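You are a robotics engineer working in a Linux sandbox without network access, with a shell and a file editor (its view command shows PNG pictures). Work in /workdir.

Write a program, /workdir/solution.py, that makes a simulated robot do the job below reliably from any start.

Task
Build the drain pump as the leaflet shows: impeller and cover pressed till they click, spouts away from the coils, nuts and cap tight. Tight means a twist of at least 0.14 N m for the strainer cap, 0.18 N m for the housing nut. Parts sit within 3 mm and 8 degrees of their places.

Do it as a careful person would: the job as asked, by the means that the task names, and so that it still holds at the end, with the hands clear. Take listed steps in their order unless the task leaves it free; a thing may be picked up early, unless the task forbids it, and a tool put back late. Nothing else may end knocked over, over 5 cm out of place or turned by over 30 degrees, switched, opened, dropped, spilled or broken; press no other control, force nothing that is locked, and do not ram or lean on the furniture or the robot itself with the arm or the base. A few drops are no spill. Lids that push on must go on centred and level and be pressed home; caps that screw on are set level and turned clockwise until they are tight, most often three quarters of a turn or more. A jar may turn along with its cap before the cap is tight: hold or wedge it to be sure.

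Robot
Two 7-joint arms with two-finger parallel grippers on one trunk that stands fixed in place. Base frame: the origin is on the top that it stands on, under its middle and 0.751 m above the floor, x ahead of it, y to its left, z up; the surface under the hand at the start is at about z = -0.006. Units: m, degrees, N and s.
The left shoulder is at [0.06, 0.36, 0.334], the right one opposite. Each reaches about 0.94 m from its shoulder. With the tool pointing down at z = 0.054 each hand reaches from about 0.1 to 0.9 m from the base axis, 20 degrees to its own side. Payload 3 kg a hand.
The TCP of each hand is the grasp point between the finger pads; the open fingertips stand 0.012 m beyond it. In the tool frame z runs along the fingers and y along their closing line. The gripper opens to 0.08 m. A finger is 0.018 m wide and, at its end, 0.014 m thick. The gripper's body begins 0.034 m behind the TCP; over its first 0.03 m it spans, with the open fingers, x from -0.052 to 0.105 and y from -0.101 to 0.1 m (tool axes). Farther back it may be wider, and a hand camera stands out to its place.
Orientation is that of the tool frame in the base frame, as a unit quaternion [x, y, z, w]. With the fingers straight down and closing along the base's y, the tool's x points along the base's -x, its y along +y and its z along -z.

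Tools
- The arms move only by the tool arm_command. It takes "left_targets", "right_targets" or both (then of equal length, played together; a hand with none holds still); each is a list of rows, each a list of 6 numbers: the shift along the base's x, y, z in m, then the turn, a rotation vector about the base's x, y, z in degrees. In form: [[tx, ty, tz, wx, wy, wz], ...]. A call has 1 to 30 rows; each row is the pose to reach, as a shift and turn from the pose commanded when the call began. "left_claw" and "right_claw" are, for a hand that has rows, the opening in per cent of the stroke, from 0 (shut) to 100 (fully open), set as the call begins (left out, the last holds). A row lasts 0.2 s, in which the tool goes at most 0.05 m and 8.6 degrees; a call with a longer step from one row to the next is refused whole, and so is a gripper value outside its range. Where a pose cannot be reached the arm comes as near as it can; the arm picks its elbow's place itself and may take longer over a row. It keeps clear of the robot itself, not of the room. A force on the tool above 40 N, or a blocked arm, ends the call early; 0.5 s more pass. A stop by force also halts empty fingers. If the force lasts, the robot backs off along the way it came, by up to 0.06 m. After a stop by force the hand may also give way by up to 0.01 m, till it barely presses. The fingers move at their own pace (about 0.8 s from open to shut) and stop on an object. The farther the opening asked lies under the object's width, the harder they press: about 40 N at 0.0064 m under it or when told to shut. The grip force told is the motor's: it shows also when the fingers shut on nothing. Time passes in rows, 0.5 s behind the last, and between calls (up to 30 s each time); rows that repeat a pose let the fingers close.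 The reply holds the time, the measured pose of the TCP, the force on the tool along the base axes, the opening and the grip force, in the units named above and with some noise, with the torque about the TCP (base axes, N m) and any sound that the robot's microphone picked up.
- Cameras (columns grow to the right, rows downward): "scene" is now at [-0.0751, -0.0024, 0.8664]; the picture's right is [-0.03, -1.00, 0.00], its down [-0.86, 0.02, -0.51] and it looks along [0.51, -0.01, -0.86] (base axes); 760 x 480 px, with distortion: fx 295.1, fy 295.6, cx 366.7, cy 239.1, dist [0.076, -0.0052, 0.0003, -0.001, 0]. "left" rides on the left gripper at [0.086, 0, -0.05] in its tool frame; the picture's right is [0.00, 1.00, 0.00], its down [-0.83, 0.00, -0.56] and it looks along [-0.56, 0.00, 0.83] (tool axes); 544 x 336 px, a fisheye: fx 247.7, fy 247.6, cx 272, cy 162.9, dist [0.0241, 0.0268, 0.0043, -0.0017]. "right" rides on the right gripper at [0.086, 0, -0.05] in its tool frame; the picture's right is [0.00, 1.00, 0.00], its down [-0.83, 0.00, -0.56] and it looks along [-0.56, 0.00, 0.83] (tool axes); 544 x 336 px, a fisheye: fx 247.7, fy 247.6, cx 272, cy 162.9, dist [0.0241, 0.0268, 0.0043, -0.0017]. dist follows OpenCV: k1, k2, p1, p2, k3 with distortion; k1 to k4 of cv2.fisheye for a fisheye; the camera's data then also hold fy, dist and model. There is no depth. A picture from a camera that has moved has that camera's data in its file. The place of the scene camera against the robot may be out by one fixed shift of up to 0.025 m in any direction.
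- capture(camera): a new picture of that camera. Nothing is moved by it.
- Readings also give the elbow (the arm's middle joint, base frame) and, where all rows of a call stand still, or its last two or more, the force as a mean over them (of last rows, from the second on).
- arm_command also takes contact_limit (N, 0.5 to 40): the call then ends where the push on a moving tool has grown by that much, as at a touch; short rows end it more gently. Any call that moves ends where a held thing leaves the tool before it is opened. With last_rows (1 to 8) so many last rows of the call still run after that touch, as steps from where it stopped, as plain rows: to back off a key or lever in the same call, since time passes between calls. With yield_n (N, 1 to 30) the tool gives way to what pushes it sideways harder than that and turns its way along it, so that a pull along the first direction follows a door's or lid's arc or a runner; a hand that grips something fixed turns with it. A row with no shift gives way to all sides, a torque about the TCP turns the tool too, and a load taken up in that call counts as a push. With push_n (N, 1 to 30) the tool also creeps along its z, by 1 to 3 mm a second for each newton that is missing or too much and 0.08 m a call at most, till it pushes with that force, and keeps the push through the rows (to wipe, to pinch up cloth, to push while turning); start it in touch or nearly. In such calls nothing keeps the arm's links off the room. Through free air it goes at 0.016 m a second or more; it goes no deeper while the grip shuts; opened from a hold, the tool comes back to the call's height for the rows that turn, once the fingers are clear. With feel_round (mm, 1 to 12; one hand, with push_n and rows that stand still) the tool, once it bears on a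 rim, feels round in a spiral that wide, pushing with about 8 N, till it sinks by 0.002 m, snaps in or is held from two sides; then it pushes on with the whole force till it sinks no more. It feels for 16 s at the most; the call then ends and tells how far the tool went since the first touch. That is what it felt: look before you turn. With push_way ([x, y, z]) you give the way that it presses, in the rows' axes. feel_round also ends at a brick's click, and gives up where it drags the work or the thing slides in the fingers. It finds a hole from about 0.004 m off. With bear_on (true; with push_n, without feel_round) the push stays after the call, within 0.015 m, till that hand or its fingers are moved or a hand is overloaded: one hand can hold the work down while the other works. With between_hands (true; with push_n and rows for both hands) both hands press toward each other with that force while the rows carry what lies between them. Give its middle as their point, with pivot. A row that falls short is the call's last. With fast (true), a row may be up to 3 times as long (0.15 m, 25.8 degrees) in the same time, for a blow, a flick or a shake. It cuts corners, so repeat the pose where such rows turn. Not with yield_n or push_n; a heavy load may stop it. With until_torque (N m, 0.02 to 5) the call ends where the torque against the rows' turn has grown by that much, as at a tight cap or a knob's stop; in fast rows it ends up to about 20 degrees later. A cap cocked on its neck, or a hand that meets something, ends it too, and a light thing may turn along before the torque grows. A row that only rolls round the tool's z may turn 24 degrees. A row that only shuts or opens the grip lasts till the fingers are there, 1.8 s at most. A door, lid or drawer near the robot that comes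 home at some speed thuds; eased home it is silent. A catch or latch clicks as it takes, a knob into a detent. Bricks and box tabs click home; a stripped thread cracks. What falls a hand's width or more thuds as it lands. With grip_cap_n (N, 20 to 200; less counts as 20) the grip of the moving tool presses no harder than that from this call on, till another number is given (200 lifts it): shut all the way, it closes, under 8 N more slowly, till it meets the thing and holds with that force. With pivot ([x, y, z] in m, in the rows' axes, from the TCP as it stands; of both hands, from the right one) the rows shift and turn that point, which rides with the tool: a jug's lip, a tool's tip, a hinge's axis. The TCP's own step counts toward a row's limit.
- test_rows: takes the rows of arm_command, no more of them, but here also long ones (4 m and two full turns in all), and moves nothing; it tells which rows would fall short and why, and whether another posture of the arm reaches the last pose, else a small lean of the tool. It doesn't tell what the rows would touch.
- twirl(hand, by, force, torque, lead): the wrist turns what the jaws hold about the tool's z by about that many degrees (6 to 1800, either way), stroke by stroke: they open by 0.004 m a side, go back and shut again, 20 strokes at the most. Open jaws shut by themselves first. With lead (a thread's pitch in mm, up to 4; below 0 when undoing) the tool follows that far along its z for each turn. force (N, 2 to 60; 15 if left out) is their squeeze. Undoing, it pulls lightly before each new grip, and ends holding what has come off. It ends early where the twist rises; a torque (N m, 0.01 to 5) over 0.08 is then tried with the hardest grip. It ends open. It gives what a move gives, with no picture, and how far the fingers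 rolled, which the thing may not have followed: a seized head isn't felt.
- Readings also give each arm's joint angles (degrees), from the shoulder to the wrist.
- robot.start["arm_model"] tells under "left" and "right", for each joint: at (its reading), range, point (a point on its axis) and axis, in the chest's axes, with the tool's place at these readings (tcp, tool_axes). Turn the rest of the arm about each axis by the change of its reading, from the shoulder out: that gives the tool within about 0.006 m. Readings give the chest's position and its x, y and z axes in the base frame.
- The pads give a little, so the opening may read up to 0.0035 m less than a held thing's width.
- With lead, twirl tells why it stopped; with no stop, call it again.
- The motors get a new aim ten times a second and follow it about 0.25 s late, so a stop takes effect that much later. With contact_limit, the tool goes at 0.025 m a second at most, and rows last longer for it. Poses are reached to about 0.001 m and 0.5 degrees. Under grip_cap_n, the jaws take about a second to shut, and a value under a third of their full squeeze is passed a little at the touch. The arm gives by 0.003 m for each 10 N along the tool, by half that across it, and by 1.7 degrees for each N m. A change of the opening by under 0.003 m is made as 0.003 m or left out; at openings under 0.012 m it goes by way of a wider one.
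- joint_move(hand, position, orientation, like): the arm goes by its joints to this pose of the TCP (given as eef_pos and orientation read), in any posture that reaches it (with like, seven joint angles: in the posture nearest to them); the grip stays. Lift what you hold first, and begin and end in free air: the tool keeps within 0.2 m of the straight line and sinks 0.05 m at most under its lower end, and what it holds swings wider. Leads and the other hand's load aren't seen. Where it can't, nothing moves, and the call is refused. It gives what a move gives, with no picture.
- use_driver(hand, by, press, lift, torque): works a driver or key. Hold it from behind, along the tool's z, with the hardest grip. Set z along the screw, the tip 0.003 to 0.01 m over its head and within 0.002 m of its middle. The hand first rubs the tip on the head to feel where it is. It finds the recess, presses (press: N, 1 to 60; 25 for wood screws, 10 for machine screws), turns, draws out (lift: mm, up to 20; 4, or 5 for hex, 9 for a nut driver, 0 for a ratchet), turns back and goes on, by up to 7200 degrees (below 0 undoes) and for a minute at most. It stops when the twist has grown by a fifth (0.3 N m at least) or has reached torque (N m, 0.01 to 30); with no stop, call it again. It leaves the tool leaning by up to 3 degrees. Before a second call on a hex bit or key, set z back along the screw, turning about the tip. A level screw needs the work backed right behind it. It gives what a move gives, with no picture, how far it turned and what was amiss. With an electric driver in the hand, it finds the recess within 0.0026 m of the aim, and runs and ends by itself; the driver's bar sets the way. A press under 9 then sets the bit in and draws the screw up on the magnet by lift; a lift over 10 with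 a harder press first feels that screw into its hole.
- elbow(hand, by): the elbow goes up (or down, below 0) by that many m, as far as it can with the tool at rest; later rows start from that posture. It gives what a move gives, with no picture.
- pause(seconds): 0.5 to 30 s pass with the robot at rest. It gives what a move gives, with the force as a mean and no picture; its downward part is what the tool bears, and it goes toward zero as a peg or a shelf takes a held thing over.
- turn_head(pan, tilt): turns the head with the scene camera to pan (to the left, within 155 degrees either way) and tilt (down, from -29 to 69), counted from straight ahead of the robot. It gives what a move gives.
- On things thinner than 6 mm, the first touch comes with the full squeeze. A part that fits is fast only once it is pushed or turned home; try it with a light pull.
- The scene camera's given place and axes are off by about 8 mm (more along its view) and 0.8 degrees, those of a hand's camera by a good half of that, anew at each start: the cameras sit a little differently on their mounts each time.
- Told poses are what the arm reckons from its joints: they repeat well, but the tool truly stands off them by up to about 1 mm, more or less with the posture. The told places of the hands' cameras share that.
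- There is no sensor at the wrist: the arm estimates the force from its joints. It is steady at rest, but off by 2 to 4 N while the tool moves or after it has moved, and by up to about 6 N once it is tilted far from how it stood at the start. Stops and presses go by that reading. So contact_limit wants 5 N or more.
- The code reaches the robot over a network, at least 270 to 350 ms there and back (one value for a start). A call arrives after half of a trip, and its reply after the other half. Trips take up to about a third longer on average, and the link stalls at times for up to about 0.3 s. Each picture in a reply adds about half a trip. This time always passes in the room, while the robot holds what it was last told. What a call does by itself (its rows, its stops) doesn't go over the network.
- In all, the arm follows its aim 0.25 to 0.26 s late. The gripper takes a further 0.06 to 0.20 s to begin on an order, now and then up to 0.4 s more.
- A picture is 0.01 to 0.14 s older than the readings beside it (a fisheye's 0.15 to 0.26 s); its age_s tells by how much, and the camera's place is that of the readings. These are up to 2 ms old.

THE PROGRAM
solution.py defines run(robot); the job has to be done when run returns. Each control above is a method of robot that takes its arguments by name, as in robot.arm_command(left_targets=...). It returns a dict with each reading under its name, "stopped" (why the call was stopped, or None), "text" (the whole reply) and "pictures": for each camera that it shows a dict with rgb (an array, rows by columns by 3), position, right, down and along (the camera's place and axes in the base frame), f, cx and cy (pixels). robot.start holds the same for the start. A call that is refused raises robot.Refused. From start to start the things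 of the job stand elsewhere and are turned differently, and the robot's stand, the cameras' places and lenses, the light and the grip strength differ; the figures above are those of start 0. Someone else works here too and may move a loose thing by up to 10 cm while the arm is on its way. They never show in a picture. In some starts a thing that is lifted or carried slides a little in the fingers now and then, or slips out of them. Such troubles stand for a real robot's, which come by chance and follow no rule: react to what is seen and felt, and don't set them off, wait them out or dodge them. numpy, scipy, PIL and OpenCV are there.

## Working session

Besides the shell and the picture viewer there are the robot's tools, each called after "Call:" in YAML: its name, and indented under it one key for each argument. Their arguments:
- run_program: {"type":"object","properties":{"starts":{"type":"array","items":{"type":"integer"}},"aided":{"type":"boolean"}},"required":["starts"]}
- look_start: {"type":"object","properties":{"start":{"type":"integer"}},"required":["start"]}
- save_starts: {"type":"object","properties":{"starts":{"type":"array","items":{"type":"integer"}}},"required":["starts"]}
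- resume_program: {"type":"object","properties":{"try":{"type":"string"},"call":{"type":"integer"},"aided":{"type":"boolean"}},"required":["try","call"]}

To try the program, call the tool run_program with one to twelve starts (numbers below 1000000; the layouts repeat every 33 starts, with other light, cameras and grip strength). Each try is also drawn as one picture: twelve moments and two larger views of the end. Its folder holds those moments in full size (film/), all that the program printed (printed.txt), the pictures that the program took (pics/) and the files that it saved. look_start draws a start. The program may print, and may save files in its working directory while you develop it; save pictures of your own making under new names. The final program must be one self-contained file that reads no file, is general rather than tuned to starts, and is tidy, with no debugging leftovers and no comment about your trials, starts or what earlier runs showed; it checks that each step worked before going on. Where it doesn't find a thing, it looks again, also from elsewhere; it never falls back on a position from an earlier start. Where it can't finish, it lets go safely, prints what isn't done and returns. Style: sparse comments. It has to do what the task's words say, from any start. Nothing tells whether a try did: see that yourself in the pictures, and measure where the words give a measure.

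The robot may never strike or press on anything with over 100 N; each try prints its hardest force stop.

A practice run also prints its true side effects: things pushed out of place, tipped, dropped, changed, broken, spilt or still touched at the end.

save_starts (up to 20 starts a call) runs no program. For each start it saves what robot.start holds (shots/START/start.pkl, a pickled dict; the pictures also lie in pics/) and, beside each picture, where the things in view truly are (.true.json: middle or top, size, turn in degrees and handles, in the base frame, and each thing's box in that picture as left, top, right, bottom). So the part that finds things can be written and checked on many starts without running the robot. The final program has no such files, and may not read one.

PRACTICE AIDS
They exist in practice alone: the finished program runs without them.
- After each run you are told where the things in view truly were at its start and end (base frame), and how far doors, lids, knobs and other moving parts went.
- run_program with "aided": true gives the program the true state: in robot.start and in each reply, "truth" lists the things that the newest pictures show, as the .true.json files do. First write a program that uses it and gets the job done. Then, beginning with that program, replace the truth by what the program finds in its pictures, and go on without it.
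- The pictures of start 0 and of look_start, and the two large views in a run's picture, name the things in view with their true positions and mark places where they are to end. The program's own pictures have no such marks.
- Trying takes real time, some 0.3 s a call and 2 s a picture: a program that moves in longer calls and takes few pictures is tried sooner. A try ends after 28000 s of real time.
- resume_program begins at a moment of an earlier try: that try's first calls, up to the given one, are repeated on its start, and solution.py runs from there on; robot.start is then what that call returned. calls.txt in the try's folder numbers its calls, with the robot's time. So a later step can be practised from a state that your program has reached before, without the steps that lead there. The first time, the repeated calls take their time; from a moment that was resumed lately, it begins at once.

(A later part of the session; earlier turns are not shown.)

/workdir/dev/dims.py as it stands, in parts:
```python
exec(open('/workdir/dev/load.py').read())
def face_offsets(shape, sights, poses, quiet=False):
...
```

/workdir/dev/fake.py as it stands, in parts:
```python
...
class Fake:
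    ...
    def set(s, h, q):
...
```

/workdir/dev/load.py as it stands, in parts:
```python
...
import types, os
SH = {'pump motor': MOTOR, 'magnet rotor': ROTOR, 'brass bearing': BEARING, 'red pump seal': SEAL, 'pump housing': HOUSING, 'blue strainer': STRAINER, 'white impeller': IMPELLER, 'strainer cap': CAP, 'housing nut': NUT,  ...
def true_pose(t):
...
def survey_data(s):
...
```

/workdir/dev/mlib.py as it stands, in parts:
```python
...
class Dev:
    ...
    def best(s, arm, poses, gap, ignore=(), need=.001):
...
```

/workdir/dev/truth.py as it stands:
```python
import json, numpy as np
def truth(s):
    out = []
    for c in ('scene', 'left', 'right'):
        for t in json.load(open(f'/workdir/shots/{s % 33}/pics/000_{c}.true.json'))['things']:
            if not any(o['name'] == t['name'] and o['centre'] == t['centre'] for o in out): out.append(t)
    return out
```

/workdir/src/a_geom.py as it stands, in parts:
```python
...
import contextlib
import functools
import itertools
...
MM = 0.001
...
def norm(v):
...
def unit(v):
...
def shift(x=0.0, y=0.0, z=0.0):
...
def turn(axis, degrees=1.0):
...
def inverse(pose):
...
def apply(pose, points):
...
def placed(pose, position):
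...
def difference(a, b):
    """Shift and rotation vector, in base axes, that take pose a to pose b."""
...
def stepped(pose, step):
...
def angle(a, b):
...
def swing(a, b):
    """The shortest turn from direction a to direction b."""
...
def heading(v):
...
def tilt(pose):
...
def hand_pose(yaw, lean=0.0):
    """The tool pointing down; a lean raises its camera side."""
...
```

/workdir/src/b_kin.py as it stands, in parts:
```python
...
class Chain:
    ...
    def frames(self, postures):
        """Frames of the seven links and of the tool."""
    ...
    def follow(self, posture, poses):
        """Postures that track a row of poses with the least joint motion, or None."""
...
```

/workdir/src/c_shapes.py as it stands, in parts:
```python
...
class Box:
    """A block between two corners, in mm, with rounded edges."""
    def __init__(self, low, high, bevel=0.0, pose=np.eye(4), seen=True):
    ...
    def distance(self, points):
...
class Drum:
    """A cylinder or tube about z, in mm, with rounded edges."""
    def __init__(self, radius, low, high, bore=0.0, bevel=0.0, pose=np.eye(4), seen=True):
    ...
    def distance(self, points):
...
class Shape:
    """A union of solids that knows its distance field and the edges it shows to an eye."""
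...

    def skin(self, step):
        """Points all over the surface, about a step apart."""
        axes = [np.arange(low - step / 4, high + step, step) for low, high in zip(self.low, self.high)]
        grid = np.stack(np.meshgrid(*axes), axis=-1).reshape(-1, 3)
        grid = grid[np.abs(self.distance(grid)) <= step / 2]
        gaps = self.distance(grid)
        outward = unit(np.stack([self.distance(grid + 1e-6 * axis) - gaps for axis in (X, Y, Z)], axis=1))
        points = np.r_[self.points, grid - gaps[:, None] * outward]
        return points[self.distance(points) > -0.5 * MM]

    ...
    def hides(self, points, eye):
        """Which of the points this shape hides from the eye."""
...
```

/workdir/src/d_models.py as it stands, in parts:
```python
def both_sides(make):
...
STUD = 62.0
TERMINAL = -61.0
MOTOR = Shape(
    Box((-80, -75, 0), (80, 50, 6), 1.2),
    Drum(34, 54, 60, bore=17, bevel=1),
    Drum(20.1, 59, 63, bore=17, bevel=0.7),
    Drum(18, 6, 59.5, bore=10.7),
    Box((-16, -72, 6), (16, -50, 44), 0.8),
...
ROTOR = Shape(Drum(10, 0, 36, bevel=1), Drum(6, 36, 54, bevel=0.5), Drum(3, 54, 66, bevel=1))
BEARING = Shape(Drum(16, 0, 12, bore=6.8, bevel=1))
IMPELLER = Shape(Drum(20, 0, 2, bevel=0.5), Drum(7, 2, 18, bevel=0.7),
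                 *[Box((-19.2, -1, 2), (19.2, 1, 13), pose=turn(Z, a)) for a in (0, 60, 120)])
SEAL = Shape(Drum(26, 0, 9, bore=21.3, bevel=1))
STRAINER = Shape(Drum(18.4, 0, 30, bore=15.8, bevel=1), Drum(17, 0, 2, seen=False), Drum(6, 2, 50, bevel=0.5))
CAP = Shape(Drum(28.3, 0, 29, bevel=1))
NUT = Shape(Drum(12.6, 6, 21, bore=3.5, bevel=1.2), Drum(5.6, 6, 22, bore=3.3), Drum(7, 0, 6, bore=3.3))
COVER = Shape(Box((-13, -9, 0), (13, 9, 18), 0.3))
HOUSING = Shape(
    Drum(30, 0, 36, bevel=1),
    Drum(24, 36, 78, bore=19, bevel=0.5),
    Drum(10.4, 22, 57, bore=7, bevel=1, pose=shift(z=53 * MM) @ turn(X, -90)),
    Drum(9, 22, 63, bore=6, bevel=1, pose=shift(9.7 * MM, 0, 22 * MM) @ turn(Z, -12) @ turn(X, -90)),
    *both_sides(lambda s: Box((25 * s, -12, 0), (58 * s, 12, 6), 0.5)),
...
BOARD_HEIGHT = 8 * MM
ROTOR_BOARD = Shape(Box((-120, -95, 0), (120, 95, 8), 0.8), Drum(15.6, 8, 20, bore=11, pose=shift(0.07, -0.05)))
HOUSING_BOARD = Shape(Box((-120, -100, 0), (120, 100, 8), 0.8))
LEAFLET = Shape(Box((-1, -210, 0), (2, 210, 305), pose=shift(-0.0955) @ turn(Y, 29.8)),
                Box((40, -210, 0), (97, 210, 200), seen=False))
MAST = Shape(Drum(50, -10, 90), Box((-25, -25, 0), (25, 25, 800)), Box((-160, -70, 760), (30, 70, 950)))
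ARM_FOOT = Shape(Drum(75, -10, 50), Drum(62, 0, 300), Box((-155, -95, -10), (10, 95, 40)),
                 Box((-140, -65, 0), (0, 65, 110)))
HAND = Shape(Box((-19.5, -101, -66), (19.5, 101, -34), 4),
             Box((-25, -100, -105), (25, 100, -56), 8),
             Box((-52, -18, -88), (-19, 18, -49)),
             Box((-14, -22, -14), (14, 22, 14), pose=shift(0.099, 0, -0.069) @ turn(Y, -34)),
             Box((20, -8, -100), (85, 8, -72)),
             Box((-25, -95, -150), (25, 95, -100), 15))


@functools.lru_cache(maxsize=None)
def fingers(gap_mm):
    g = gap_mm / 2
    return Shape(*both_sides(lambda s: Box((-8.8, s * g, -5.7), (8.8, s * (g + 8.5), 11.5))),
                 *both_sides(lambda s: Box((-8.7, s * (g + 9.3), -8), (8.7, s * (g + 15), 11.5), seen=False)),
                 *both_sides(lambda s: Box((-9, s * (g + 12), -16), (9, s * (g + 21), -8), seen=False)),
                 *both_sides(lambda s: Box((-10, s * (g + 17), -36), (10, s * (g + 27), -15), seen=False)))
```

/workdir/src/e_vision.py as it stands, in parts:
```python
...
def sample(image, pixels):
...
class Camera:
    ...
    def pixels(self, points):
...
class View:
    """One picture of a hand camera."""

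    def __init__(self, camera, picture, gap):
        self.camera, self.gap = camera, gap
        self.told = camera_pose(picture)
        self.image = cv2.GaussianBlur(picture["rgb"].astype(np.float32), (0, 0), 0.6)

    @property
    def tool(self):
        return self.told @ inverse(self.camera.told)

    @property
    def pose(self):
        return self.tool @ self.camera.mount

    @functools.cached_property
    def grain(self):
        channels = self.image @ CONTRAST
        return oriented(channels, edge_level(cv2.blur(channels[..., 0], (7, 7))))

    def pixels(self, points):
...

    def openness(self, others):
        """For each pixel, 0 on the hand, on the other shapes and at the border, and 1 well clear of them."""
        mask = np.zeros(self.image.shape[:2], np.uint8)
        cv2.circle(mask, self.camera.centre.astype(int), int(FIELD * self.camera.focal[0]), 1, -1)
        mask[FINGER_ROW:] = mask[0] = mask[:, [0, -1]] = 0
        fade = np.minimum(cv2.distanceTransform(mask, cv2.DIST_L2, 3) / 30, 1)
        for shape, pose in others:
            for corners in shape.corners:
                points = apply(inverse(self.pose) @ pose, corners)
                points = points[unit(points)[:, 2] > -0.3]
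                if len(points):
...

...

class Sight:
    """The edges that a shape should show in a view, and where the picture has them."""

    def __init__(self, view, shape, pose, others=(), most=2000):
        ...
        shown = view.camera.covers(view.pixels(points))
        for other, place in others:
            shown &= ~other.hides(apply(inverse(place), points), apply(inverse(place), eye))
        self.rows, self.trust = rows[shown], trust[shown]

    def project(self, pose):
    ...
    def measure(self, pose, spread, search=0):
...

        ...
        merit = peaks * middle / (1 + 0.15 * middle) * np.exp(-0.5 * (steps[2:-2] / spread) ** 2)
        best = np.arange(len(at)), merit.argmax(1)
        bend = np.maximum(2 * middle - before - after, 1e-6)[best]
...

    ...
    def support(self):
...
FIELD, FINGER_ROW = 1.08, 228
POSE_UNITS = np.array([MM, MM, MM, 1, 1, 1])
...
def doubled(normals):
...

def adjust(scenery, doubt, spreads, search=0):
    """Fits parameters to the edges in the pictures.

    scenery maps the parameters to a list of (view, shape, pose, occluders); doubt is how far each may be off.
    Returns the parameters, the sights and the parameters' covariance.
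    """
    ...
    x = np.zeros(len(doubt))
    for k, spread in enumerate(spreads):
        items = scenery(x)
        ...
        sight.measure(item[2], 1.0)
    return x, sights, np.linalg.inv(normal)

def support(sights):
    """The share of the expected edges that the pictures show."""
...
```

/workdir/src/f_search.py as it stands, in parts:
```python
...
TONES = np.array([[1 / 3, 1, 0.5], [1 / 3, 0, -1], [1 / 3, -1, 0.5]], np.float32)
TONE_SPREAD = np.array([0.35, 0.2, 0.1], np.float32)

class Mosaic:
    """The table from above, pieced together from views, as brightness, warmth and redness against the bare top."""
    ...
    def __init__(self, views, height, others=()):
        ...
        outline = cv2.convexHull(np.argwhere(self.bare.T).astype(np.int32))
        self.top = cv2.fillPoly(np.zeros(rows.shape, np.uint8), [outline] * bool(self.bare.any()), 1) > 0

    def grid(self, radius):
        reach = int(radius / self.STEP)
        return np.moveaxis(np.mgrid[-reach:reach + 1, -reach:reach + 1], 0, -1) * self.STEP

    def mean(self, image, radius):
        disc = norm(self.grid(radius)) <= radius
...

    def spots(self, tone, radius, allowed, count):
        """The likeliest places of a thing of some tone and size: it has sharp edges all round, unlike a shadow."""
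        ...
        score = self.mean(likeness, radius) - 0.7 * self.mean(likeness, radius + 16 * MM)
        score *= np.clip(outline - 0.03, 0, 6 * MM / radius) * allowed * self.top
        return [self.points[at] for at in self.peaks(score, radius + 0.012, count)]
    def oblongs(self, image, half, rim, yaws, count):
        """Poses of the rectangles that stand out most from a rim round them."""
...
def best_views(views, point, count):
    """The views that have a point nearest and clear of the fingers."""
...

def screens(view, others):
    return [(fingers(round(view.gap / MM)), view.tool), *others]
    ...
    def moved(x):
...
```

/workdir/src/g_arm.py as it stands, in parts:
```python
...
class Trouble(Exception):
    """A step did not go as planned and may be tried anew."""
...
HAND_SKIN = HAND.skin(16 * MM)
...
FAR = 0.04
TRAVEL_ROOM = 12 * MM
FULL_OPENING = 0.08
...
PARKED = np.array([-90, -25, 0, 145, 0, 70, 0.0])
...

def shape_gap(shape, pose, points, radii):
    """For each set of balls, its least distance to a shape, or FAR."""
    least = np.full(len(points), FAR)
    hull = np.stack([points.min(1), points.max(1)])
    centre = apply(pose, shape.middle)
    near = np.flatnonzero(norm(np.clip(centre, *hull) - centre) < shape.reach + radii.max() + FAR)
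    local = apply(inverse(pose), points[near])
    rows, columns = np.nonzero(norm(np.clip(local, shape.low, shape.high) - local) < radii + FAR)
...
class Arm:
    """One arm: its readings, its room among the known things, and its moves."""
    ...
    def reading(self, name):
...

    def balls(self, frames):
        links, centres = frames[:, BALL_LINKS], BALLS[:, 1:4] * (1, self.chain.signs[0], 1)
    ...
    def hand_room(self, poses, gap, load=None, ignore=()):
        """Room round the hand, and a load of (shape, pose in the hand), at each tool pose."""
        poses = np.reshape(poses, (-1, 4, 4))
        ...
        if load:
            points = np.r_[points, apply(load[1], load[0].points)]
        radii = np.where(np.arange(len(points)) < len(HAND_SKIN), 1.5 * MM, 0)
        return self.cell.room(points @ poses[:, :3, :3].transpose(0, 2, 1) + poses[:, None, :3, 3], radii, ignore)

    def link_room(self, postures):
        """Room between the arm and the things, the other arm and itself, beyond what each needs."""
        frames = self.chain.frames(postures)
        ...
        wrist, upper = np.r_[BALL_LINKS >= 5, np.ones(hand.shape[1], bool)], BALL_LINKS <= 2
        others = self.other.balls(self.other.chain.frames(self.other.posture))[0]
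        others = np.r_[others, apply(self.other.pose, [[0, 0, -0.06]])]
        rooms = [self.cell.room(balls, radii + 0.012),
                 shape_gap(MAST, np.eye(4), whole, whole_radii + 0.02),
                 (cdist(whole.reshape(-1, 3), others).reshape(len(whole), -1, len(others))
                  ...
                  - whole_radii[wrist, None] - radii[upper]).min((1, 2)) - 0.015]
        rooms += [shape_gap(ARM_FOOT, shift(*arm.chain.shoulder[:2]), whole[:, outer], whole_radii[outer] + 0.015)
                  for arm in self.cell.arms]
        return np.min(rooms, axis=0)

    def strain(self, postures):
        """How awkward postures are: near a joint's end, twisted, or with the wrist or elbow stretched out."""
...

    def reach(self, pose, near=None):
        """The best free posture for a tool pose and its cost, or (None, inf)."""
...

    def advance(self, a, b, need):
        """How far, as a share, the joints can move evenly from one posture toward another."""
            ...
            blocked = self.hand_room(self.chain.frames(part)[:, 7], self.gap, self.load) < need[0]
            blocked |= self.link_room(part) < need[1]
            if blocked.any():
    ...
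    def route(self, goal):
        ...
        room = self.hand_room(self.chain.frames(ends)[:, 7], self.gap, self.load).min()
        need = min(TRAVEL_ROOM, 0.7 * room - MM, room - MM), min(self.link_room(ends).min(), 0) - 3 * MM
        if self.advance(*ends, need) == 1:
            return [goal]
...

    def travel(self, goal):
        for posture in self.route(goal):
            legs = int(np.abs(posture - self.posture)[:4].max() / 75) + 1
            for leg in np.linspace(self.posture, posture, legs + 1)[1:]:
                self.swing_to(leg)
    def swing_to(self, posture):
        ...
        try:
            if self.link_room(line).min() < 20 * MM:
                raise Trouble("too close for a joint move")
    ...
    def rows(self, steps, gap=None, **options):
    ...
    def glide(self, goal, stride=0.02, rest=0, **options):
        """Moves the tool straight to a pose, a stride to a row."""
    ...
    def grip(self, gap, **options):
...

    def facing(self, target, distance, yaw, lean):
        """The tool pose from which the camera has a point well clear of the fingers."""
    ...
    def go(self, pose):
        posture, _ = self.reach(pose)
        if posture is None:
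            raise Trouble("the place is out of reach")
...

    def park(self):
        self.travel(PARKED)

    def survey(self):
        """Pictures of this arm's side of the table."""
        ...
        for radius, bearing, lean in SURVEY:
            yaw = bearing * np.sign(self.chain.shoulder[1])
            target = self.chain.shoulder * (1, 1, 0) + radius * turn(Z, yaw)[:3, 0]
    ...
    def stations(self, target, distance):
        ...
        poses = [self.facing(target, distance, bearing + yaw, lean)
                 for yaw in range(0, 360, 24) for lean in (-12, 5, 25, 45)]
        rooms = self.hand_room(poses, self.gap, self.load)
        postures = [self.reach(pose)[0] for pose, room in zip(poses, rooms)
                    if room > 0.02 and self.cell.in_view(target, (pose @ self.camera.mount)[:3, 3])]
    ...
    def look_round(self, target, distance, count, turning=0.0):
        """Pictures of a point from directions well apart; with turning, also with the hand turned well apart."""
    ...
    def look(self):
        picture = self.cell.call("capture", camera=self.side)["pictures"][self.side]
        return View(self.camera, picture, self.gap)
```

View /workdir/v/a.png

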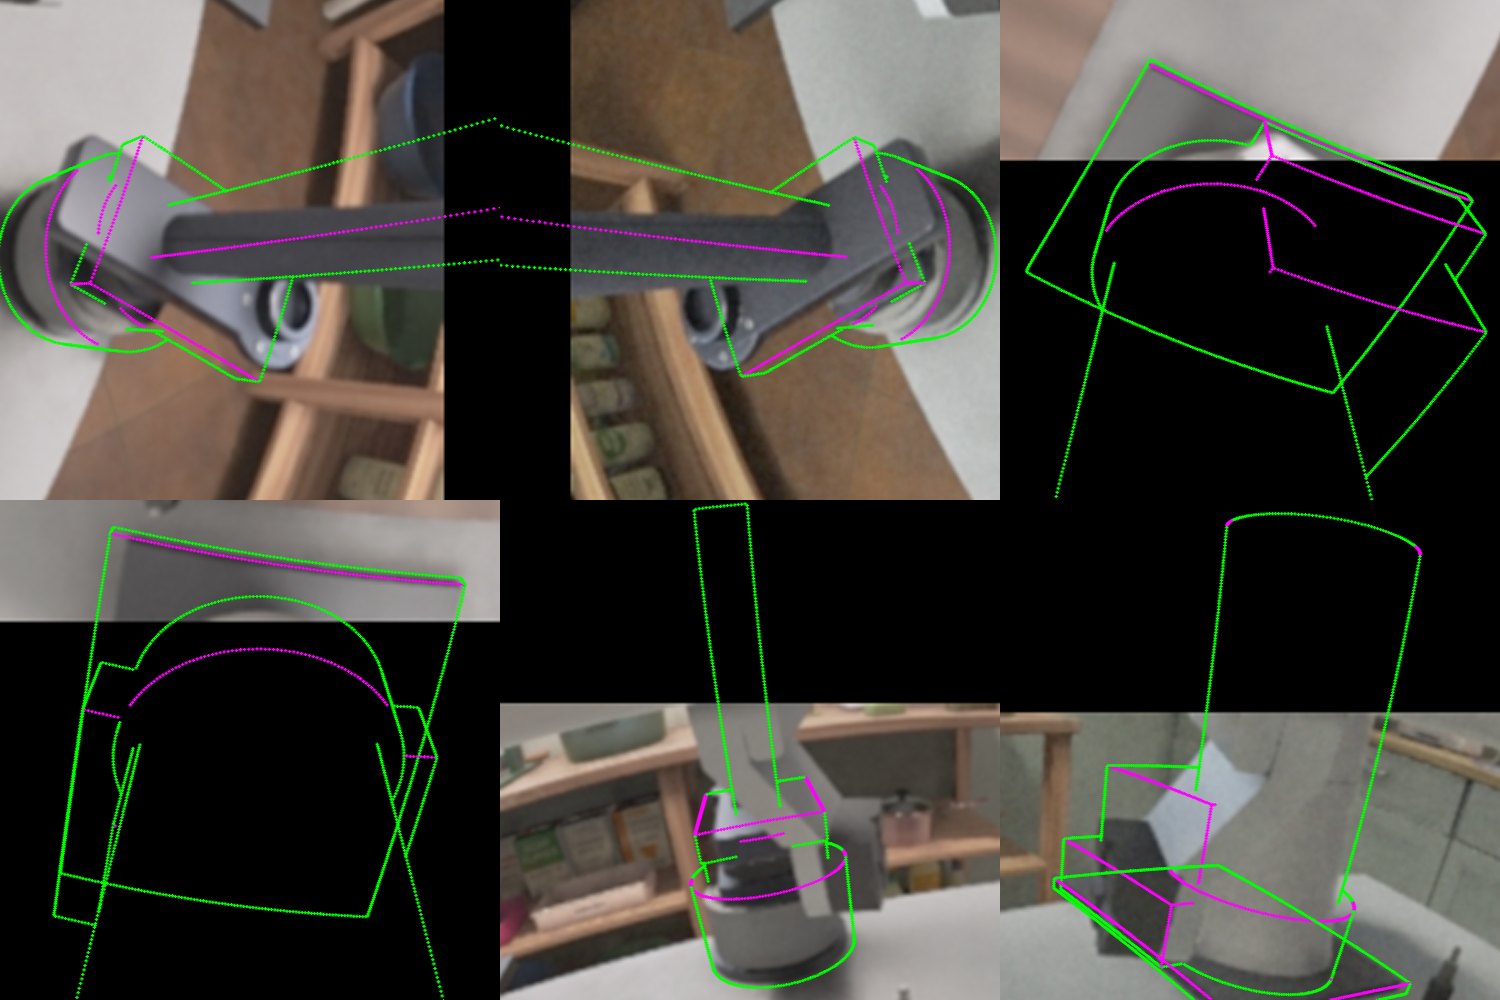

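```bash
cd /workdir && python3 - <<'E'
p='/workdir/src/d_models.py'; s=open(p).read()
a=s.index('ROTOR_BOARD ='); 
s=s[:a]+'''ROTOR_BOARD = Shape(Box((-120, -95, 0), (120, 95, 8), 0.8), Drum(15.6, 8, 20, bore=11, pose=shift(0.07, -0.05)))
HOUSING_BOARD = Shape(Box((-120, -100, 0), (120, 100, 8), 0.8))
LEAFLET = Shape(Box((-2, -222, -5), (2, 222, 308), pose=turn(Y, 29.8)), Box((135, -222, 0), (192, 222, 200)))
UNSEEN = Shape(Box((450, -700, 0), (900, 700, 280)))
MAST = Shape(Drum(55, -10, 90), Box((-100, -36, 80), (50, 36, 125)), Box((-50, -22, 0), (25, 22, 800)),
             Box((-160, -70, 760), (30, 70, 950)))
ARM_FOOT = Shape(Drum(75, -10, 50), Drum(62, 0, 300), Box((-155, -95, -10), (10, 95, 40)),
                 Box((-140, -65, 0), (0, 65, 110)))
FOOT_PLATE = Shape(Box((-160, -97, -10), (97, 97, 0)))
HAND = Shape(Box((-19.5, -101, -66), (19.5, 101, -34), 4),
             Box((-25, -100, -105), (25, 100, -56), 8),
             Box((-52, -18, -88), (-19, 18, -49)),
             Box((-38, -52, -88), (-19, 52, -43)),
             Box((-14, -22, -14), (14, 22, 14), pose=shift(0.099, 0, -0.069) @ turn(Y, -34)),
             Box((20, -8, -100), (85, 8, -72)),
             Box((-25, -95, -150), (25, 95, -100), 15))
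PAD_HALF, PAD_TIP = 8.8, 11.5


@functools.lru_cache(maxsize=None)
def fingers(gap_mm):
    g = gap_mm / 2
    return Shape(*both_sides(lambda s: Box((-PAD_HALF, s * g, -6), (PAD_HALF, s * (g + 14.5), PAD_TIP))),
                 *both_sides(lambda s: Box((-9, s * (g + 10), -16), (9, s * (g + 21), -6))),
                 *both_sides(lambda s: Box((-10, s * (g + 17), -36), (10, s * (g + 27), -15))))


'''
open(p,'w').write(s)

p='/workdir/src/c_shapes.py'; s=open(p).read()
s=s.replace('''    def skin(self, step):''','''    def joined(self, other, pose):
        solids = [copy.copy(solid) for solid in other.solids]
        for solid in solids:
            solid.pose = pose @ solid.pose
        return Shape(*self.solids, *solids)

    def skin(self, step):''')
open(p,'w').write(s)
p='/workdir/src/a_geom.py'; s=open(p).read(); s=s.replace('import functools','import copy\nimport dataclasses\nimport functools'); open(p,'w').write(s)

p='/workdir/src/e_vision.py'; s=open(p).read()
s=s.replace('''    def __init__(self, camera, picture, gap):
        self.camera, self.gap = camera, gap
''','''    def __init__(self, camera, picture, gap, load=None):
        self.camera = camera
        self.in_hand = [(fingers(round(gap / MM)), np.eye(4))] + [load] * bool(load)
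''')
a=s.index('    def openness'); b=s.index('class Sight')
s=s[:a]+'''    def screens(self, others):
        """All that may hide something in this view, as pairs of shape and pose."""
        return [(shape, self.tool @ pose) for shape, pose in self.in_hand] + list(others)

    def openness(self, others):
        """For each pixel, 0 on the hand, on what stands up from the table and at the border, and 1 well clear."""
        mask = np.zeros(self.image.shape[:2], np.uint8)
        cv2.circle(mask, self.camera.centre.astype(int), int(FIELD * self.camera.focal[0]), 1, -1)
        mask[FINGER_ROW:] = mask[0] = mask[:, [0, -1]] = 0
        fade = np.minimum(cv2.distanceTransform(mask, cv2.DIST_L2, 3) / 30, 1)
        for corners in outlines(self.screens(others), flat=False):
            points = apply(inverse(self.pose), corners)
            points = points[unit(points)[:, 2] > -0.3]
            if len(points):
                cv2.fillConvexPoly(mask, cv2.convexHull(self.camera.pixels(points).astype(np.int32)), 0)
        return fade * np.minimum(cv2.distanceTransform(mask, cv2.DIST_L2, 3) / 6, 1)


def outlines(things, flat):
    solids = [apply(pose, corners) for shape, pose in things for corners in shape.corners]
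    return [corners for corners in solids if (np.ptp(corners[:, 2]) < 0.011 < 0.18 < np.ptp(corners[:, 0])) == flat]


'''+s[b:]
s=s.replace('''        for other, place in others:
            shown &= ~other.hides(apply(inverse(place), points), apply(inverse(place), eye))
''','''        line = np.linspace(apply(pose, shape.middle), eye, 12)
        for other, place in view.screens(others):
            if norm(line - apply(place, other.middle)).min() < shape.reach + other.reach + 0.01:
                shown &= ~other.hides(apply(inverse(place), points), apply(inverse(place), eye))
''')
s=s.replace("(np.ptp(corners[:, 2]) < 0.011 < 0.18 < np.ptp(corners[:, 0])) == flat]","is_flat(corners) == flat]")
s=s.replace('''def outlines(things, flat):''','''def is_flat(corners):
    size = np.ptp(corners, axis=0)
    return size[2] < 0.011 and norm(size) > 0.3


def outlines(things, flat):''')
open(p,'w').write(s)

p='/workdir/src/f_search.py'; s=open(p).read()
a=s.index('def screens(view'); 
s=s[:a]+'''def best(trials):
    return max(trials, key=lambda trial: trial[0])


def sweep(views, shape, pose, moves, others):
    """How much of the pictures' edges a shape explains at the best of some shifts of a pose, and that pose."""
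    middle, score = apply(pose, shape.middle), np.zeros(len(moves))
    for view in views:
        sight = Sight(view, shape, pose, others, most=300)
        if len(sight.rows):
            at, across = sight.project(pose)
            grain = sample(view.grain, (view.pixels(middle + moves) - view.pixels(middle))[:, None] + at)
            score += grain.reshape(len(moves), -1) @ (doubled(across) * sight.trust[:, None]).ravel()
            score -= 0.25 * sight.trust.sum()
    return score.max(), shift(*moves[score.argmax()]) @ pose


def shifts(radius, heights):
    span = np.arange(-radius, radius + MM, 2 * MM)
    return np.array(list(itertools.product(span, span, heights)))


def nudged(shape, pose, step):
    """A pose shifted by mm and turned by degrees about the shape's middle."""
    about = shift(*shape.middle)
    return stepped(pose @ about, step * POSE_UNITS) @ inverse(about)


def refine(views, shape, pose, doubt, others=(), search=0):
    """The support for a shape at the pose that fits best near a given one, and that pose."""
    step, sights = adjust(lambda x: [(view, shape, nudged(shape, pose, x), others) for view in views], doubt, search)
    return support(sights), nudged(shape, pose, step)


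def identify(views, shape, attitudes, spot, radius, others):
    """Like refine, for a shape that rests near a spot on the table, close to one of some attitudes."""
    moves, trials = shifts(radius, np.linspace(0, BOARD_HEIGHT, 3)), []
    for attitude in attitudes:
        foot = np.r_[apply(attitude, shape.middle)[:2], apply(attitude, shape.points)[:, 2].min()]
        trials.append(sweep(views, shape, shift(*(spot - foot)) @ attitude, moves, others))
    moves, found = shifts(4 * MM + 0.08 * shape.reach, (-3 * MM, 0, 3 * MM)), best(trials)
    for size in (12, 9, 5):
        tips = [np.r_[0, 0, 0, size * turn(Z, a + 10 * size)[:3, 0]] for a in range(0, 360, 60)]
        found = best([found] + [sweep(views, shape, nudged(shape, found[1], tip), moves, others) for tip in tips])
    return refine(views, shape, found[1], (3, 3, 2, 5, 5, 5), others)


'''
s=s.replace('''        self.top = cv2.fillPoly(np.zeros(rows.shape, np.uint8), [outline] * bool(self.bare.any()), 1) > 0
''','''        self.top = cv2.fillPoly(np.zeros(rows.shape, np.uint8), [outline] * bool(self.bare.any()), 1) > 0
        for corners in outlines(others, flat=True):
            cv2.polylines(self.grain, [cv2.convexHull(self.cells(corners)[:, ::-1].copy())], True, (0, 0), 4)

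    def cells(self, points):
        return np.round((points - self.points[0, 0])[..., :2] / self.STEP).astype(np.int32)
''')
s=s.replace("def spots(self, tone, radius, allowed, count)","def spots(self, tone, radius, count)").replace("np.clip(outline - 0.03, 0, 6 * MM / radius) * allowed * self.top","np.maximum(outline - 0.03, 0) * self.top * self.mean(self.seen, 0.06)")
open(p,'w').write(s)
p='/workdir/src/e_vision.py'; s=open(p).read()
s=s.replace("def adjust(scenery, doubt, spreads, search=0):","def adjust(scenery, doubt, search=0):").replace("for k, spread in enumerate(spreads):","for k, spread in enumerate((3, 2, 2, 1.5, 1, 1, 1)):").replace("return x, sights, np.linalg.inv(normal)","return x, sights").replace("Returns the parameters, the sights and the parameters' covariance.","Returns the parameters and the sights.")
s=s.replace("best = np.arange(len(at)), merit.argmax(1)","top = np.arange(len(at)), merit.argmax(1)").replace("[best]","[top]").replace("best[1]","top[1]")
open(p,'w').write(s)
E
cat > /tmp/a.py <<'E'
exec(open('/workdir/dev/load.py').read())
np.set_printoptions(precision=2)
cal=pickle.load(open('/tmp/cal.pkl','rb')); ims=[]
up=lambda per,st:[turn(Z,a) for a in range(0,per,st)]
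ly=lambda sp=(0,):[turn(Z,a)@turn(Y,90)@turn(Z,b) for a in range(0,360,15) for b in sp]
TN={'pump housing':((-.6,0,0),.04,[up(360,10)]),'blue strainer':((-.95,-.58,.06),.018,[up(1,1),ly()]),'red pump seal':((-.6,.7,.24),.026,[up(1,1)]),'strainer cap':((-.85,.02,.02),.028,[up(1,1)]),'yellow terminal cover':((.08,.75,-.24),.013,[up(180,15)]),'brass bearing':((-.5,.68,-.12),.016,[up(1,1)]),'housing nut':((-.95,.15,0),.0125,[up(1,1),ly()]),'magnet rotor':((-1,0,.02),.014,[up(1,1),ly()]),'white impeller':((.15,.02,0),.02,[up(60,15)])}
for s in map(int,sys.argv[1:]):
    D=survey_data(s); t0=time.time(); K=[(LEAFLET,D.T['pump leaflet']@shift(-.0955)),(MAST,np.eye(4))]+[(sh,shift(.06,y)) for y in (.36,-.36) for sh in (ARM_FOOT,FOOT_PLATE)]
    m=Mosaic(D.S,.035,K); T=D.T['pump motor']
    sp=m.spots((-.7,.8,.06),.04,5); d=norm(apply(inverse(T),sp)[:,:2]-(0,-.04)); out=f'{s} motor {d.argmin()}'
    for h,cam in D.cams.items(): cam.mount=cal[s,h][0]
    z=T[2,3]; K+=[(MOTOR,T),(ROTOR_BOARD,D.T['rotor board']),(HOUSING_BOARD,D.T['housing board'])]
    for n,(tone,r,A) in TN.items():
        sh=SH[n]; m=Mosaic(D.S,z+.004+min(sh.middle[2],.016),K)
        sp=np.array(m.spots(tone,r,12)); C=[np.array(t['centre'][:2]) if t['tilt']>45 else true_pose(t)[:2,3] for t in D.truth if t['name']==n]
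        idx=[norm(sp[:,:2]-c).argmin() for c in C]; fs=[]
        for i in sorted(set(idx)|set(range(3))):
            if i>=len(sp): continue
            V=best_views(D.S,sp[i],3); f=[identify(V,sh,a,np.r_[sp[i][:2],z],.008+.25*sh.reach,K) for a in A]; b=best(f)
            if i in idx:
                t=[t for t in D.truth if t['name']==n][idx.index(i)]; K.append((sh,b[1]))
                out+=f" | {n.split()[-1][:4]} #{i} {b[0]:.2f} e{norm(apply(b[1],sh.middle)-t['centre'])/MM:.0f} t{tilt(b[1])-t['tilt']:.0f}"
            elif min(norm(apply(b[1],sh.middle)[:2]-c) for c in C)>.025: fs.append(b[0])
        out+=f' ({max(fs+[0]):.2f})'
    print(out,round(time.time()-t0),flush=True)
E
export OMP_NUM_THREADS=1; (timeout 560 python3 /tmp/a.py 33 34 35 36 37 38 > /tmp/o1 2>&1 &) ; timeout 560 python3 /tmp/a.py 39 40 41 42 43 44 > /tmp/o2 2>&1; sleep 10; cat /tmp/o1 /tmp/o2
```

```text
33 motor 0 | hous #0 0.64 e4 t-0 (0.17) | stra #0 0.71 e4 t1 (0.33) | seal #0 0.76 e5 t4 (0.00) | cap #0 0.72 e2 t3 (0.38) | cove #0 0.76 e3 t1 (0.62) | bear #0 0.76 e4 t7 (0.48) | nut #1 0.81 e4 t3 | nut #2 0.80 e3 t2 (0.47) | roto #0 0.70 e2 t2 (0.39) | impe #1 0.61 e3 t2 (0.21) 18
34 motor 0 | hous #0 0.56 e3 t0 (0.26) | stra #0 0.77 e2 t0 (0.45) | seal #0 0.85 e1 t0 (0.42) | cap #0 0.72 e2 t2 (0.40) | cove #0 0.78 e2 t3 (0.60) | bear #0 0.81 e1 t3 (0.56) | nut #0 0.79 e1 t1 | nut #2 0.78 e2 t6 (0.52) | roto #0 0.67 e2 t1 (0.53) | impe #1 0.65 e1 t2 (0.35) 18
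35 motor 0 | hous #0 0.63 e4 t0 (0.26) | stra #0 0.68 e3 t1 (0.52) | seal #0 0.76 e1 t2 (0.27) | cap #0 0.66 e3 t5 (0.38) | cove #0 0.66 e2 t2 (0.60) | bear #0 0.74 e2 t9 (0.56) | nut #0 0.72 e2 t5 | nut #1 0.79 e2 t4 (0.45) | roto #4 0.61 e1 t-1 (0.33) | impe #0 0.62 e1 t3 (0.29) 19
36 motor 0 | hous #0 0.67 e1 t0 (0.29) | stra #0 0.72 e3 t0 (0.40) | seal #0 0.82 e2 t1 (0.28) | cap #1 0.74 e1 t2 (0.44) | cove #0 0.85 e2 t2 (0.53) | bear #0 0.75 e3 t2 (0.45) | nut #0 0.82 e1 t2 | nut #2 0.80 e0 t4 (0.45) | roto #0 0.71 e2 t2 (0.48) | impe #1 0.70 e2 t1 (0.38) 18
37 motor 0 | hous #0 0.62 e3 t1 (0.26) | stra #0 0.68 e2 t-1 (0.00) | seal #0 0.84 e3 t2 (0.27) | cap #0 0.70 e2 t3 (0.40) | cove #0 0.79 e3 t-89 (0.55) | bear #0 0.66 e3 t1 (0.43) | nut #0 0.72 e2 t0 | nut #2 0.78 e2 t4 (0.46) | roto #0 0.59 e3 t1 (0.47) | impe #0 0.71 e2 t2 (0.28) 17
38 motor 1 | hous #5 0.62 e2 t0 (0.30) | stra #0 0.71 e2 t-1 (0.35) | seal #0 0.86 e2 t1 (0.47) | cap #0 0.75 e0 t-3 (0.48) | cove #0 0.81 e1 t3 (0.60) | bear #0 0.82 e3 t3 (0.40) | nut #0 0.75 e2 t3 | nut #1 0.71 e3 t3 (0.50) | roto #6 0.68 e6 t-9 (0.57) | impe #1 0.68 e2 t0 (0.39) 21
39 motor 0 | hous #1 0.70 e2 t0 (0.31) | stra #0 0.71 e3 t1 (0.46) | seal #0 0.84 e2 t2 (0.42) | cap #0 0.76 e0 t2 (0.41) | cove #0 0.73 e3 t2 (0.61) | bear #0 0.76 e3 t7 (0.33) | nut #1 0.83 e1 t2 | nut #2 0.73 e3 t6 (0.49) | roto #0 0.73 e1 t1 (0.47) | impe #0 0.65 e3 t0 (0.17) 21
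40 motor 0 | hous #0 0.47 e6 t11 (0.30) | stra #0 0.74 e3 t2 (0.53) | seal #0 0.77 e2 t2 (0.30) | cap #1 0.78 e1 t3 (0.41) | cove #0 0.80 e2 t4 (0.50) | bear #0 0.73 e2 t6 (0.43) | nut #1 0.69 e1 t7 | nut #2 0.68 e0 t1 (0.45) | roto #0 0.63 e5 t2 (0.41) | impe #1 0.66 e2 t0 (0.35) 19
41 motor 0 | hous #4 0.65 e1 t0 (0.28) | stra #0 0.53 e5 t2 (0.59) | seal #0 0.60 e5 t11 (0.35) | cap #1 0.61 e2 t4 (0.43) | cove #0 0.61 e6 t3 (0.52) | bear #0 0.51 e3 t14 (0.43) | nut #0 0.58 e12 t9 | nut #1 0.76 e1 t3 (0.44) | roto #0 0.73 e3 t2 (0.46) | impe #2 0.51 e3 t10 (0.22) 20
42 motor 0 | hous #0 0.67 e0 t0 (0.40) | stra #0 0.70 e2 t-2 (0.00) | seal #0 0.77 e2 t1 (0.40) | cap #0 0.70 e1 t2 (0.35) | cove #0 0.70 e4 t3 (0.58) | bear #0 0.70 e4 t1 (0.33) | nut #0 0.81 e1 t3 | nut #1 0.76 e1 t-2 (0.47) | roto #0 0.75 e3 t1 (0.41) | impe #0 0.74 e3 t2 (0.34) 17
43 motor 0 | hous #0 0.67 e1 t0 (0.22) | stra #0 0.57 e3 t1 (0.66) | seal #0 0.75 e3 t2 (0.25) | cap #0 0.74 e0 t2 (0.33) | cove #0 0.69 e3 t7 (0.51) | bear #0 0.69 e2 t8 (0.41) | nut #0 0.74 e3 t3 | nut #1 0.74 e1 t3 (0.45) | roto #0 0.68 e1 t1 (0.45) | impe #0 0.68 e2 t0 (0.23) 17
44 motor 0 | hous #0 0.61 e1 t1 (0.23) | stra #0 0.67 e5 t-3 (0.40) | seal #0 0.83 e3 t3 (0.34) | cap #0 0.68 e1 t3 (0.41) | cove #0 0.71 e3 t-1 (0.47) | bear #0 0.78 e3 t1 (0.47) | nut #0 0.70 e0 t4 | nut #1 0.77 e1 t1 (0.42) | roto #9 0.69 e1 t2 (0.45) | impe #0 0.67 e3 t1 (0.31) 19
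```

```bash
cd /workdir && cat > src/h_cell.py <<'E'
# ---------------------------------------------------------------- the work cell

@dataclasses.dataclass(eq=False)
class Thing:
    shape: Shape
    pose: np.ndarray = None


@dataclasses.dataclass(eq=False)
class Part:
    """A part of the pump, with its measures in mm."""

    name: str
    shape: Shape
    tone: tuple
    radius: float
    grips: list           # yaw of the hand, width between the pads, offset from the axis
    tips: tuple           # how far up the part the fingertips end, coming from above and from below
    entry: float          # height of its foot on the motor: where it first meets the pump,
    release: float        # where the fingers let go of it,
    home: float           # and where it ends
    places: tuple = ((0, 0),)
    period: int = 0       # the turn after which it looks the same; 0 if it is round
    keyed: bool = False
    topples: bool = True
    push_gap: float = 0   # opening of the fingers that press on its top
    clicks: bool = False
    twist: float = 0
    pitch: float = 0
    pose: np.ndarray = None
    place: tuple = (0, 0)

    def attitudes(self):
        """Groups of the ways in which the part may rest, the commonest first."""
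        spins = range(0, self.period or 1, 10)
        yield [turn(Z, spin) for spin in spins]
        if self.topples:
            yield from ([turn(Z, a) @ turn(Y, 90) @ turn(Z, spin) for a in range(0, 360, 12)] for spin in spins[::9])
            yield [turn(Z, spin) @ turn(Y, 180) for spin in spins]

    def grasps(self, pose):
        """Ways to take the part at a pose: cost, tool pose on the part, and width."""
        lying, found = abs(pose[2, 2]) < 0.6, []
        for (yaw, width, offset), lean in itertools.product(self.grips, range(-174, 181, 6)):
            hand = hand_pose(yaw, lean)
            _, sideways, down = pose[2, :3] @ hand[:3, :3]
            if down > -0.55 or abs(sideways) > 0.45:
                continue
            depth = PAD_TIP * abs(hand[2, 2]) + PAD_HALF * abs(hand[2, 0])
            hand = shift(z=(self.tips[0] + depth if abs(lean) <= 90 else self.tips[1] - depth) * MM) @ hand
            across = turn(Z, yaw)[:3, 0]
            for lift in (0, 3.5, 7) if lying else (0, 2):
                away = (across * np.sign(pose[2, :3] @ across) if lying else Z) * lift * MM
                cost = (min(abs(lean), 180 - abs(lean)) / 28) ** 2 + 3 * sideways ** 2 + lift / (7 if lying else 1)
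                found.append((cost, shift(*away) @ hand @ shift(y=offset * MM), width * MM))
        return sorted(found, key=lambda grasp: grasp[0])

    def seats(self, place, height):
        yaws = range(0, 360, self.period if self.keyed else 15)
        return [shift(*np.r_[place, height] * MM) @ turn(Z, yaw) for yaw in yaws]


def all_round(width, offsets=(0,)):
    return [(yaw, width, offset) for yaw in range(0, 360, 15) for offset in offsets]


def pump_parts():
    """The parts in the leaflet's order."""
    nuts = [Part(f"{which} housing nut", NUT, (-0.95, 0.15, 0), 12.5, all_round(25), (13, 17), 80, 72, 66,
                 places=((-STUD, 0), (STUD, 0)), twist=0.18, pitch=1) for which in ("first", "second")]
    return [
        Part("rotor", ROTOR, (-1, 0, 0.02), 14, all_round(12), (40, 54), 63, 25, 20),
        Part("bearing", BEARING, (-0.5, 0.68, -0.12), 16, all_round(32), (4.5, 7.5), 86, 61.5, 59.5,
             topples=False, push_gap=18),
        Part("impeller", IMPELLER, (0.15, 0.02, 0), 20, [g for g in all_round(37.5) if g[0] % 60 != 30], (4, 9),
             86, 76.5, 75, period=60, clicks=True),
        Part("seal", SEAL, (-0.6, 0.7, 0.24), 26, all_round(6, (-22.7, 22.7)), (4.5, 4.5), 93, 90, 60,
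             topples=False, push_gap=44),
        Part("housing", HOUSING, (-0.6, 0, 0), 40, all_round(48), (62, 30), 93, 60.5, 60, period=360, keyed=True,
             push_gap=34),
        *nuts,
        Part("strainer", STRAINER, (-0.95, -0.58, 0.06), 18, all_round(12), (37, 50), 138, 103.5, 96),
        Part("strainer cap", CAP, (-0.85, 0.02, 0.02), 28, all_round(56.5), (12, 17), 148, 132, 127,
             twist=0.14, pitch=3),
        Part("terminal cover", COVER, (0.08, 0.75, -0.24), 13, [(0, 18, 0), (90, 26, 0), (180, 18, 0), (270, 26, 0)],
             (5, 13), 54, 46, 44, places=((0, TERMINAL),), period=180, keyed=True, clicks=True)]


class Cell:
    """The robot and what it knows of the things round it."""

    def __init__(self, robot):
        self.robot, self.readings, self.snaps = robot, dict(robot.start), 0
        self.arms = [Arm(self, side) for side in ("left", "right")]
        self.table, self.headroom = -0.008, 0.1
        self.pump, self.leaflet, self.boards = Thing(MOTOR), Thing(UNSEEN, np.eye(4)), []
        self.loose, self.fitted = pump_parts(), []
        self.body = [Thing(MAST, np.eye(4))] + [Thing(shape, shift(*arm.chain.shoulder[:2]))
                                                for arm in self.arms for shape in (ARM_FOOT, FOOT_PLATE)]

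    def call(self, control, **arguments):
        try:
            reply = getattr(self.robot, control)(**arguments)
        except self.robot.Refused as refusal:
            raise Trouble(f"{control} was refused: {refusal}") from None
        self.readings.update(reply)
        self.snaps += any("heard" in line and ("snap" in line or "click" in line)
                          for line in reply["text"].splitlines())
        return reply

    def things(self, ignore=()):
        return [(thing.shape, thing.pose) for thing in (*self.body, self.leaflet, self.pump, *self.boards, *self.loose)
                if thing.pose is not None and thing not in ignore]

    def room(self, points, radii, ignore=()):
        """For each set of balls, its least distance to the table and the things on it."""
        hull = points.min(1), points.max(1)
        gaps = [shape_gap(shape, pose, points, radii, hull) for shape, pose in self.things(ignore)]
        return np.min(gaps + [(points[..., 2] - radii).min(1) - self.table - self.headroom], axis=0)

    def in_view(self, target, eye):
        """Whether nothing but what is at a point itself stands between it and the eye."""
        line = np.linspace(target, eye, 24)
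        for shape, pose in self.things():
            points = apply(inverse(pose), line)
            boxed = ((points > shape.low) & (points < shape.high)).all(1)
            boxed &= norm(line - target) > 0.05 * boxed[0]
            if boxed.any() and shape.distance(points[boxed]).min() < 0:
                return False
        return True


E
python3 - <<'E'
p='/workdir/src/g_arm.py'; s=open(p).read()
s=s.replace('''def shape_gap(shape, pose, points, radii):
    """For each set of balls, its least distance to a shape, or FAR."""
    least = np.full(len(points), FAR)
    hull = np.stack([points.min(1), points.max(1)])
    centre = apply(pose, shape.middle)
    near = np.flatnonzero(norm(np.clip(centre, *hull) - centre) < shape.reach + radii.max() + FAR)
''','''def shape_gap(shape, pose, points, radii, hull):
    """For each set of balls, given with the corners of a box round it, its least distance to a shape, or FAR."""
    least, centre = np.full(len(points), FAR), apply(pose, shape.middle)
    near = np.flatnonzero(norm(np.clip(centre, *hull) - centre) < shape.reach + radii.max() + FAR)
    if not len(near):
        return least
''')
s=s.replace("np.arange(len(points)) < len(HAND_SKIN), 1.5 * MM, 0)","np.arange(len(points)) < len(HAND_SKIN), 3 * MM, 0)")
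s=s.replace('''    def link_room(self, postures):
        """Room between''','''    def link_room(self, postures, other=PARKED):
        """Room between''')
s=s.replace('''        others = self.other.balls(self.other.chain.frames(self.other.posture))[0]
        others = np.r_[others, apply(self.other.pose, [[0, 0, -0.06]])]
''','''        hull, other = (whole.min(1), whole.max(1)), self.other.chain.frames(other)
        others = np.r_[self.other.balls(other)[0], apply(other[0, 7], [[0, 0, -0.06]])]
''')
s=s.replace("whole, whole_radii + 0.02),","whole, whole_radii + 0.02, hull),")
s=s.replace('''        rooms += [shape_gap(ARM_FOOT, shift(*arm.chain.shoulder[:2]), whole[:, outer], whole_radii[outer] + 0.015)
                  for arm in self.cell.arms]
''','''        for foot in (shift(*arm.chain.shoulder[:2]) for arm in self.cell.arms):
            rooms.append(shape_gap(ARM_FOOT, foot, whole[:, outer], whole_radii[outer] + 0.015, hull))
''')
a=s.index('    def reach(self'); b=s.index('    def advance')
s=s[:a]+'''    def reach(self, pose):
        """The least strained free posture for a tool pose, or None."""
        postures = self.chain.postures(pose)
        strains = self.strain(postures)
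        order = [i for i in np.argsort(strains) if strains[i] < 8]
        for batch in (order[:1], order[1:40:4]):
            if batch:
                free = np.flatnonzero(self.link_room(postures[batch]) > 0)
                if len(free):
                    return postures[batch[free[0]]]
        return None

    def access(self, pose, away, gap, ignore=()):
        """The cost of a straight move to a tool pose from some way off, and the posture to begin it in."""
        posture = self.reach(pose)
        if posture is None:
            return NO_WAY
        path = [shift(*step) @ pose for step in np.linspace(0, away, 4)]
        room = self.hand_room(path, gap, ignore=ignore).min()
        track = self.chain.follow(posture, path) if room > 0.7 * MM else None
        if track is None or self.link_room(track).min() < 0:
            return NO_WAY
        return self.strain(track).max() + max(1.5 - room / (4 * MM), 0) + abs(posture[6]) / 400, track[-1]

'''+s[b:]
s=s.replace("blocked |= self.link_room(part) < need[1]","blocked |= self.link_room(part, self.other.posture) < need[1]")
s=s.replace('''        need = min(TRAVEL_ROOM, 0.7 * room - MM, room - MM), min(self.link_room(ends).min(), 0) - 3 * MM
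''','''        need = (min(TRAVEL_ROOM, 0.7 * room - MM, room - MM),
                min(self.link_room(ends, self.other.posture).min(), 0) - 3 * MM)
''')
s=s.replace('''    def travel(self, goal):
''','''    def travel(self, goal):
        if goal is not PARKED and not self.other.parked:
            self.other.travel(PARKED)
''')
s=s.replace("if self.link_room(line).min() < 20 * MM:","if self.link_room(line, self.other.posture).min() < 20 * MM:")
s=s.replace("        posture, _ = self.reach(pose)\n","        posture = self.reach(pose)\n").replace("self.reach(pose)[0] for","self.reach(pose) for")
s=s.replace('''    def park(self):
        self.travel(PARKED)

''','')
s=s.replace('''    def balls(self, frames):''','''    @property
    def parked(self):
        return np.abs(self.posture - PARKED).max() < 8

    def balls(self, frames):''')
s=s.replace('''    def survey(self):''','''    def survey(self, offset):''').replace("yaw = bearing * np.sign(self.chain.shoulder[1])","yaw = (bearing + offset) * np.sign(self.chain.shoulder[1])")
s=s.replace("for lean in (-12, 5, 25, 45)]","for lean in (-12, 5, 25, 45, 60)]")
s=s.replace("return View(self.camera, picture, self.gap)","return View(self.camera, picture, self.gap, self.load)")
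s=s.replace("TRAVEL_ROOM = 12 * MM","NO_WAY = np.inf, None\nTRAVEL_ROOM = 18 * MM")
s=s.replace("""Room round the hand, and a load of (shape, pose in the hand), at each tool pose.""","""Room round the hand, and a load in it, at each tool pose.""").replace("apply(load[1], load[0].points)","apply(load.pose, load.part.shape.points)")
open(p,'w').write(s)
p='/workdir/src/e_vision.py'; s=open(p).read()
s=s.replace("+ [load] * bool(load)","+ ([(load.part.shape, load.pose)] if load else [])")
s=s.replace('''        for other, place in view.screens(others):
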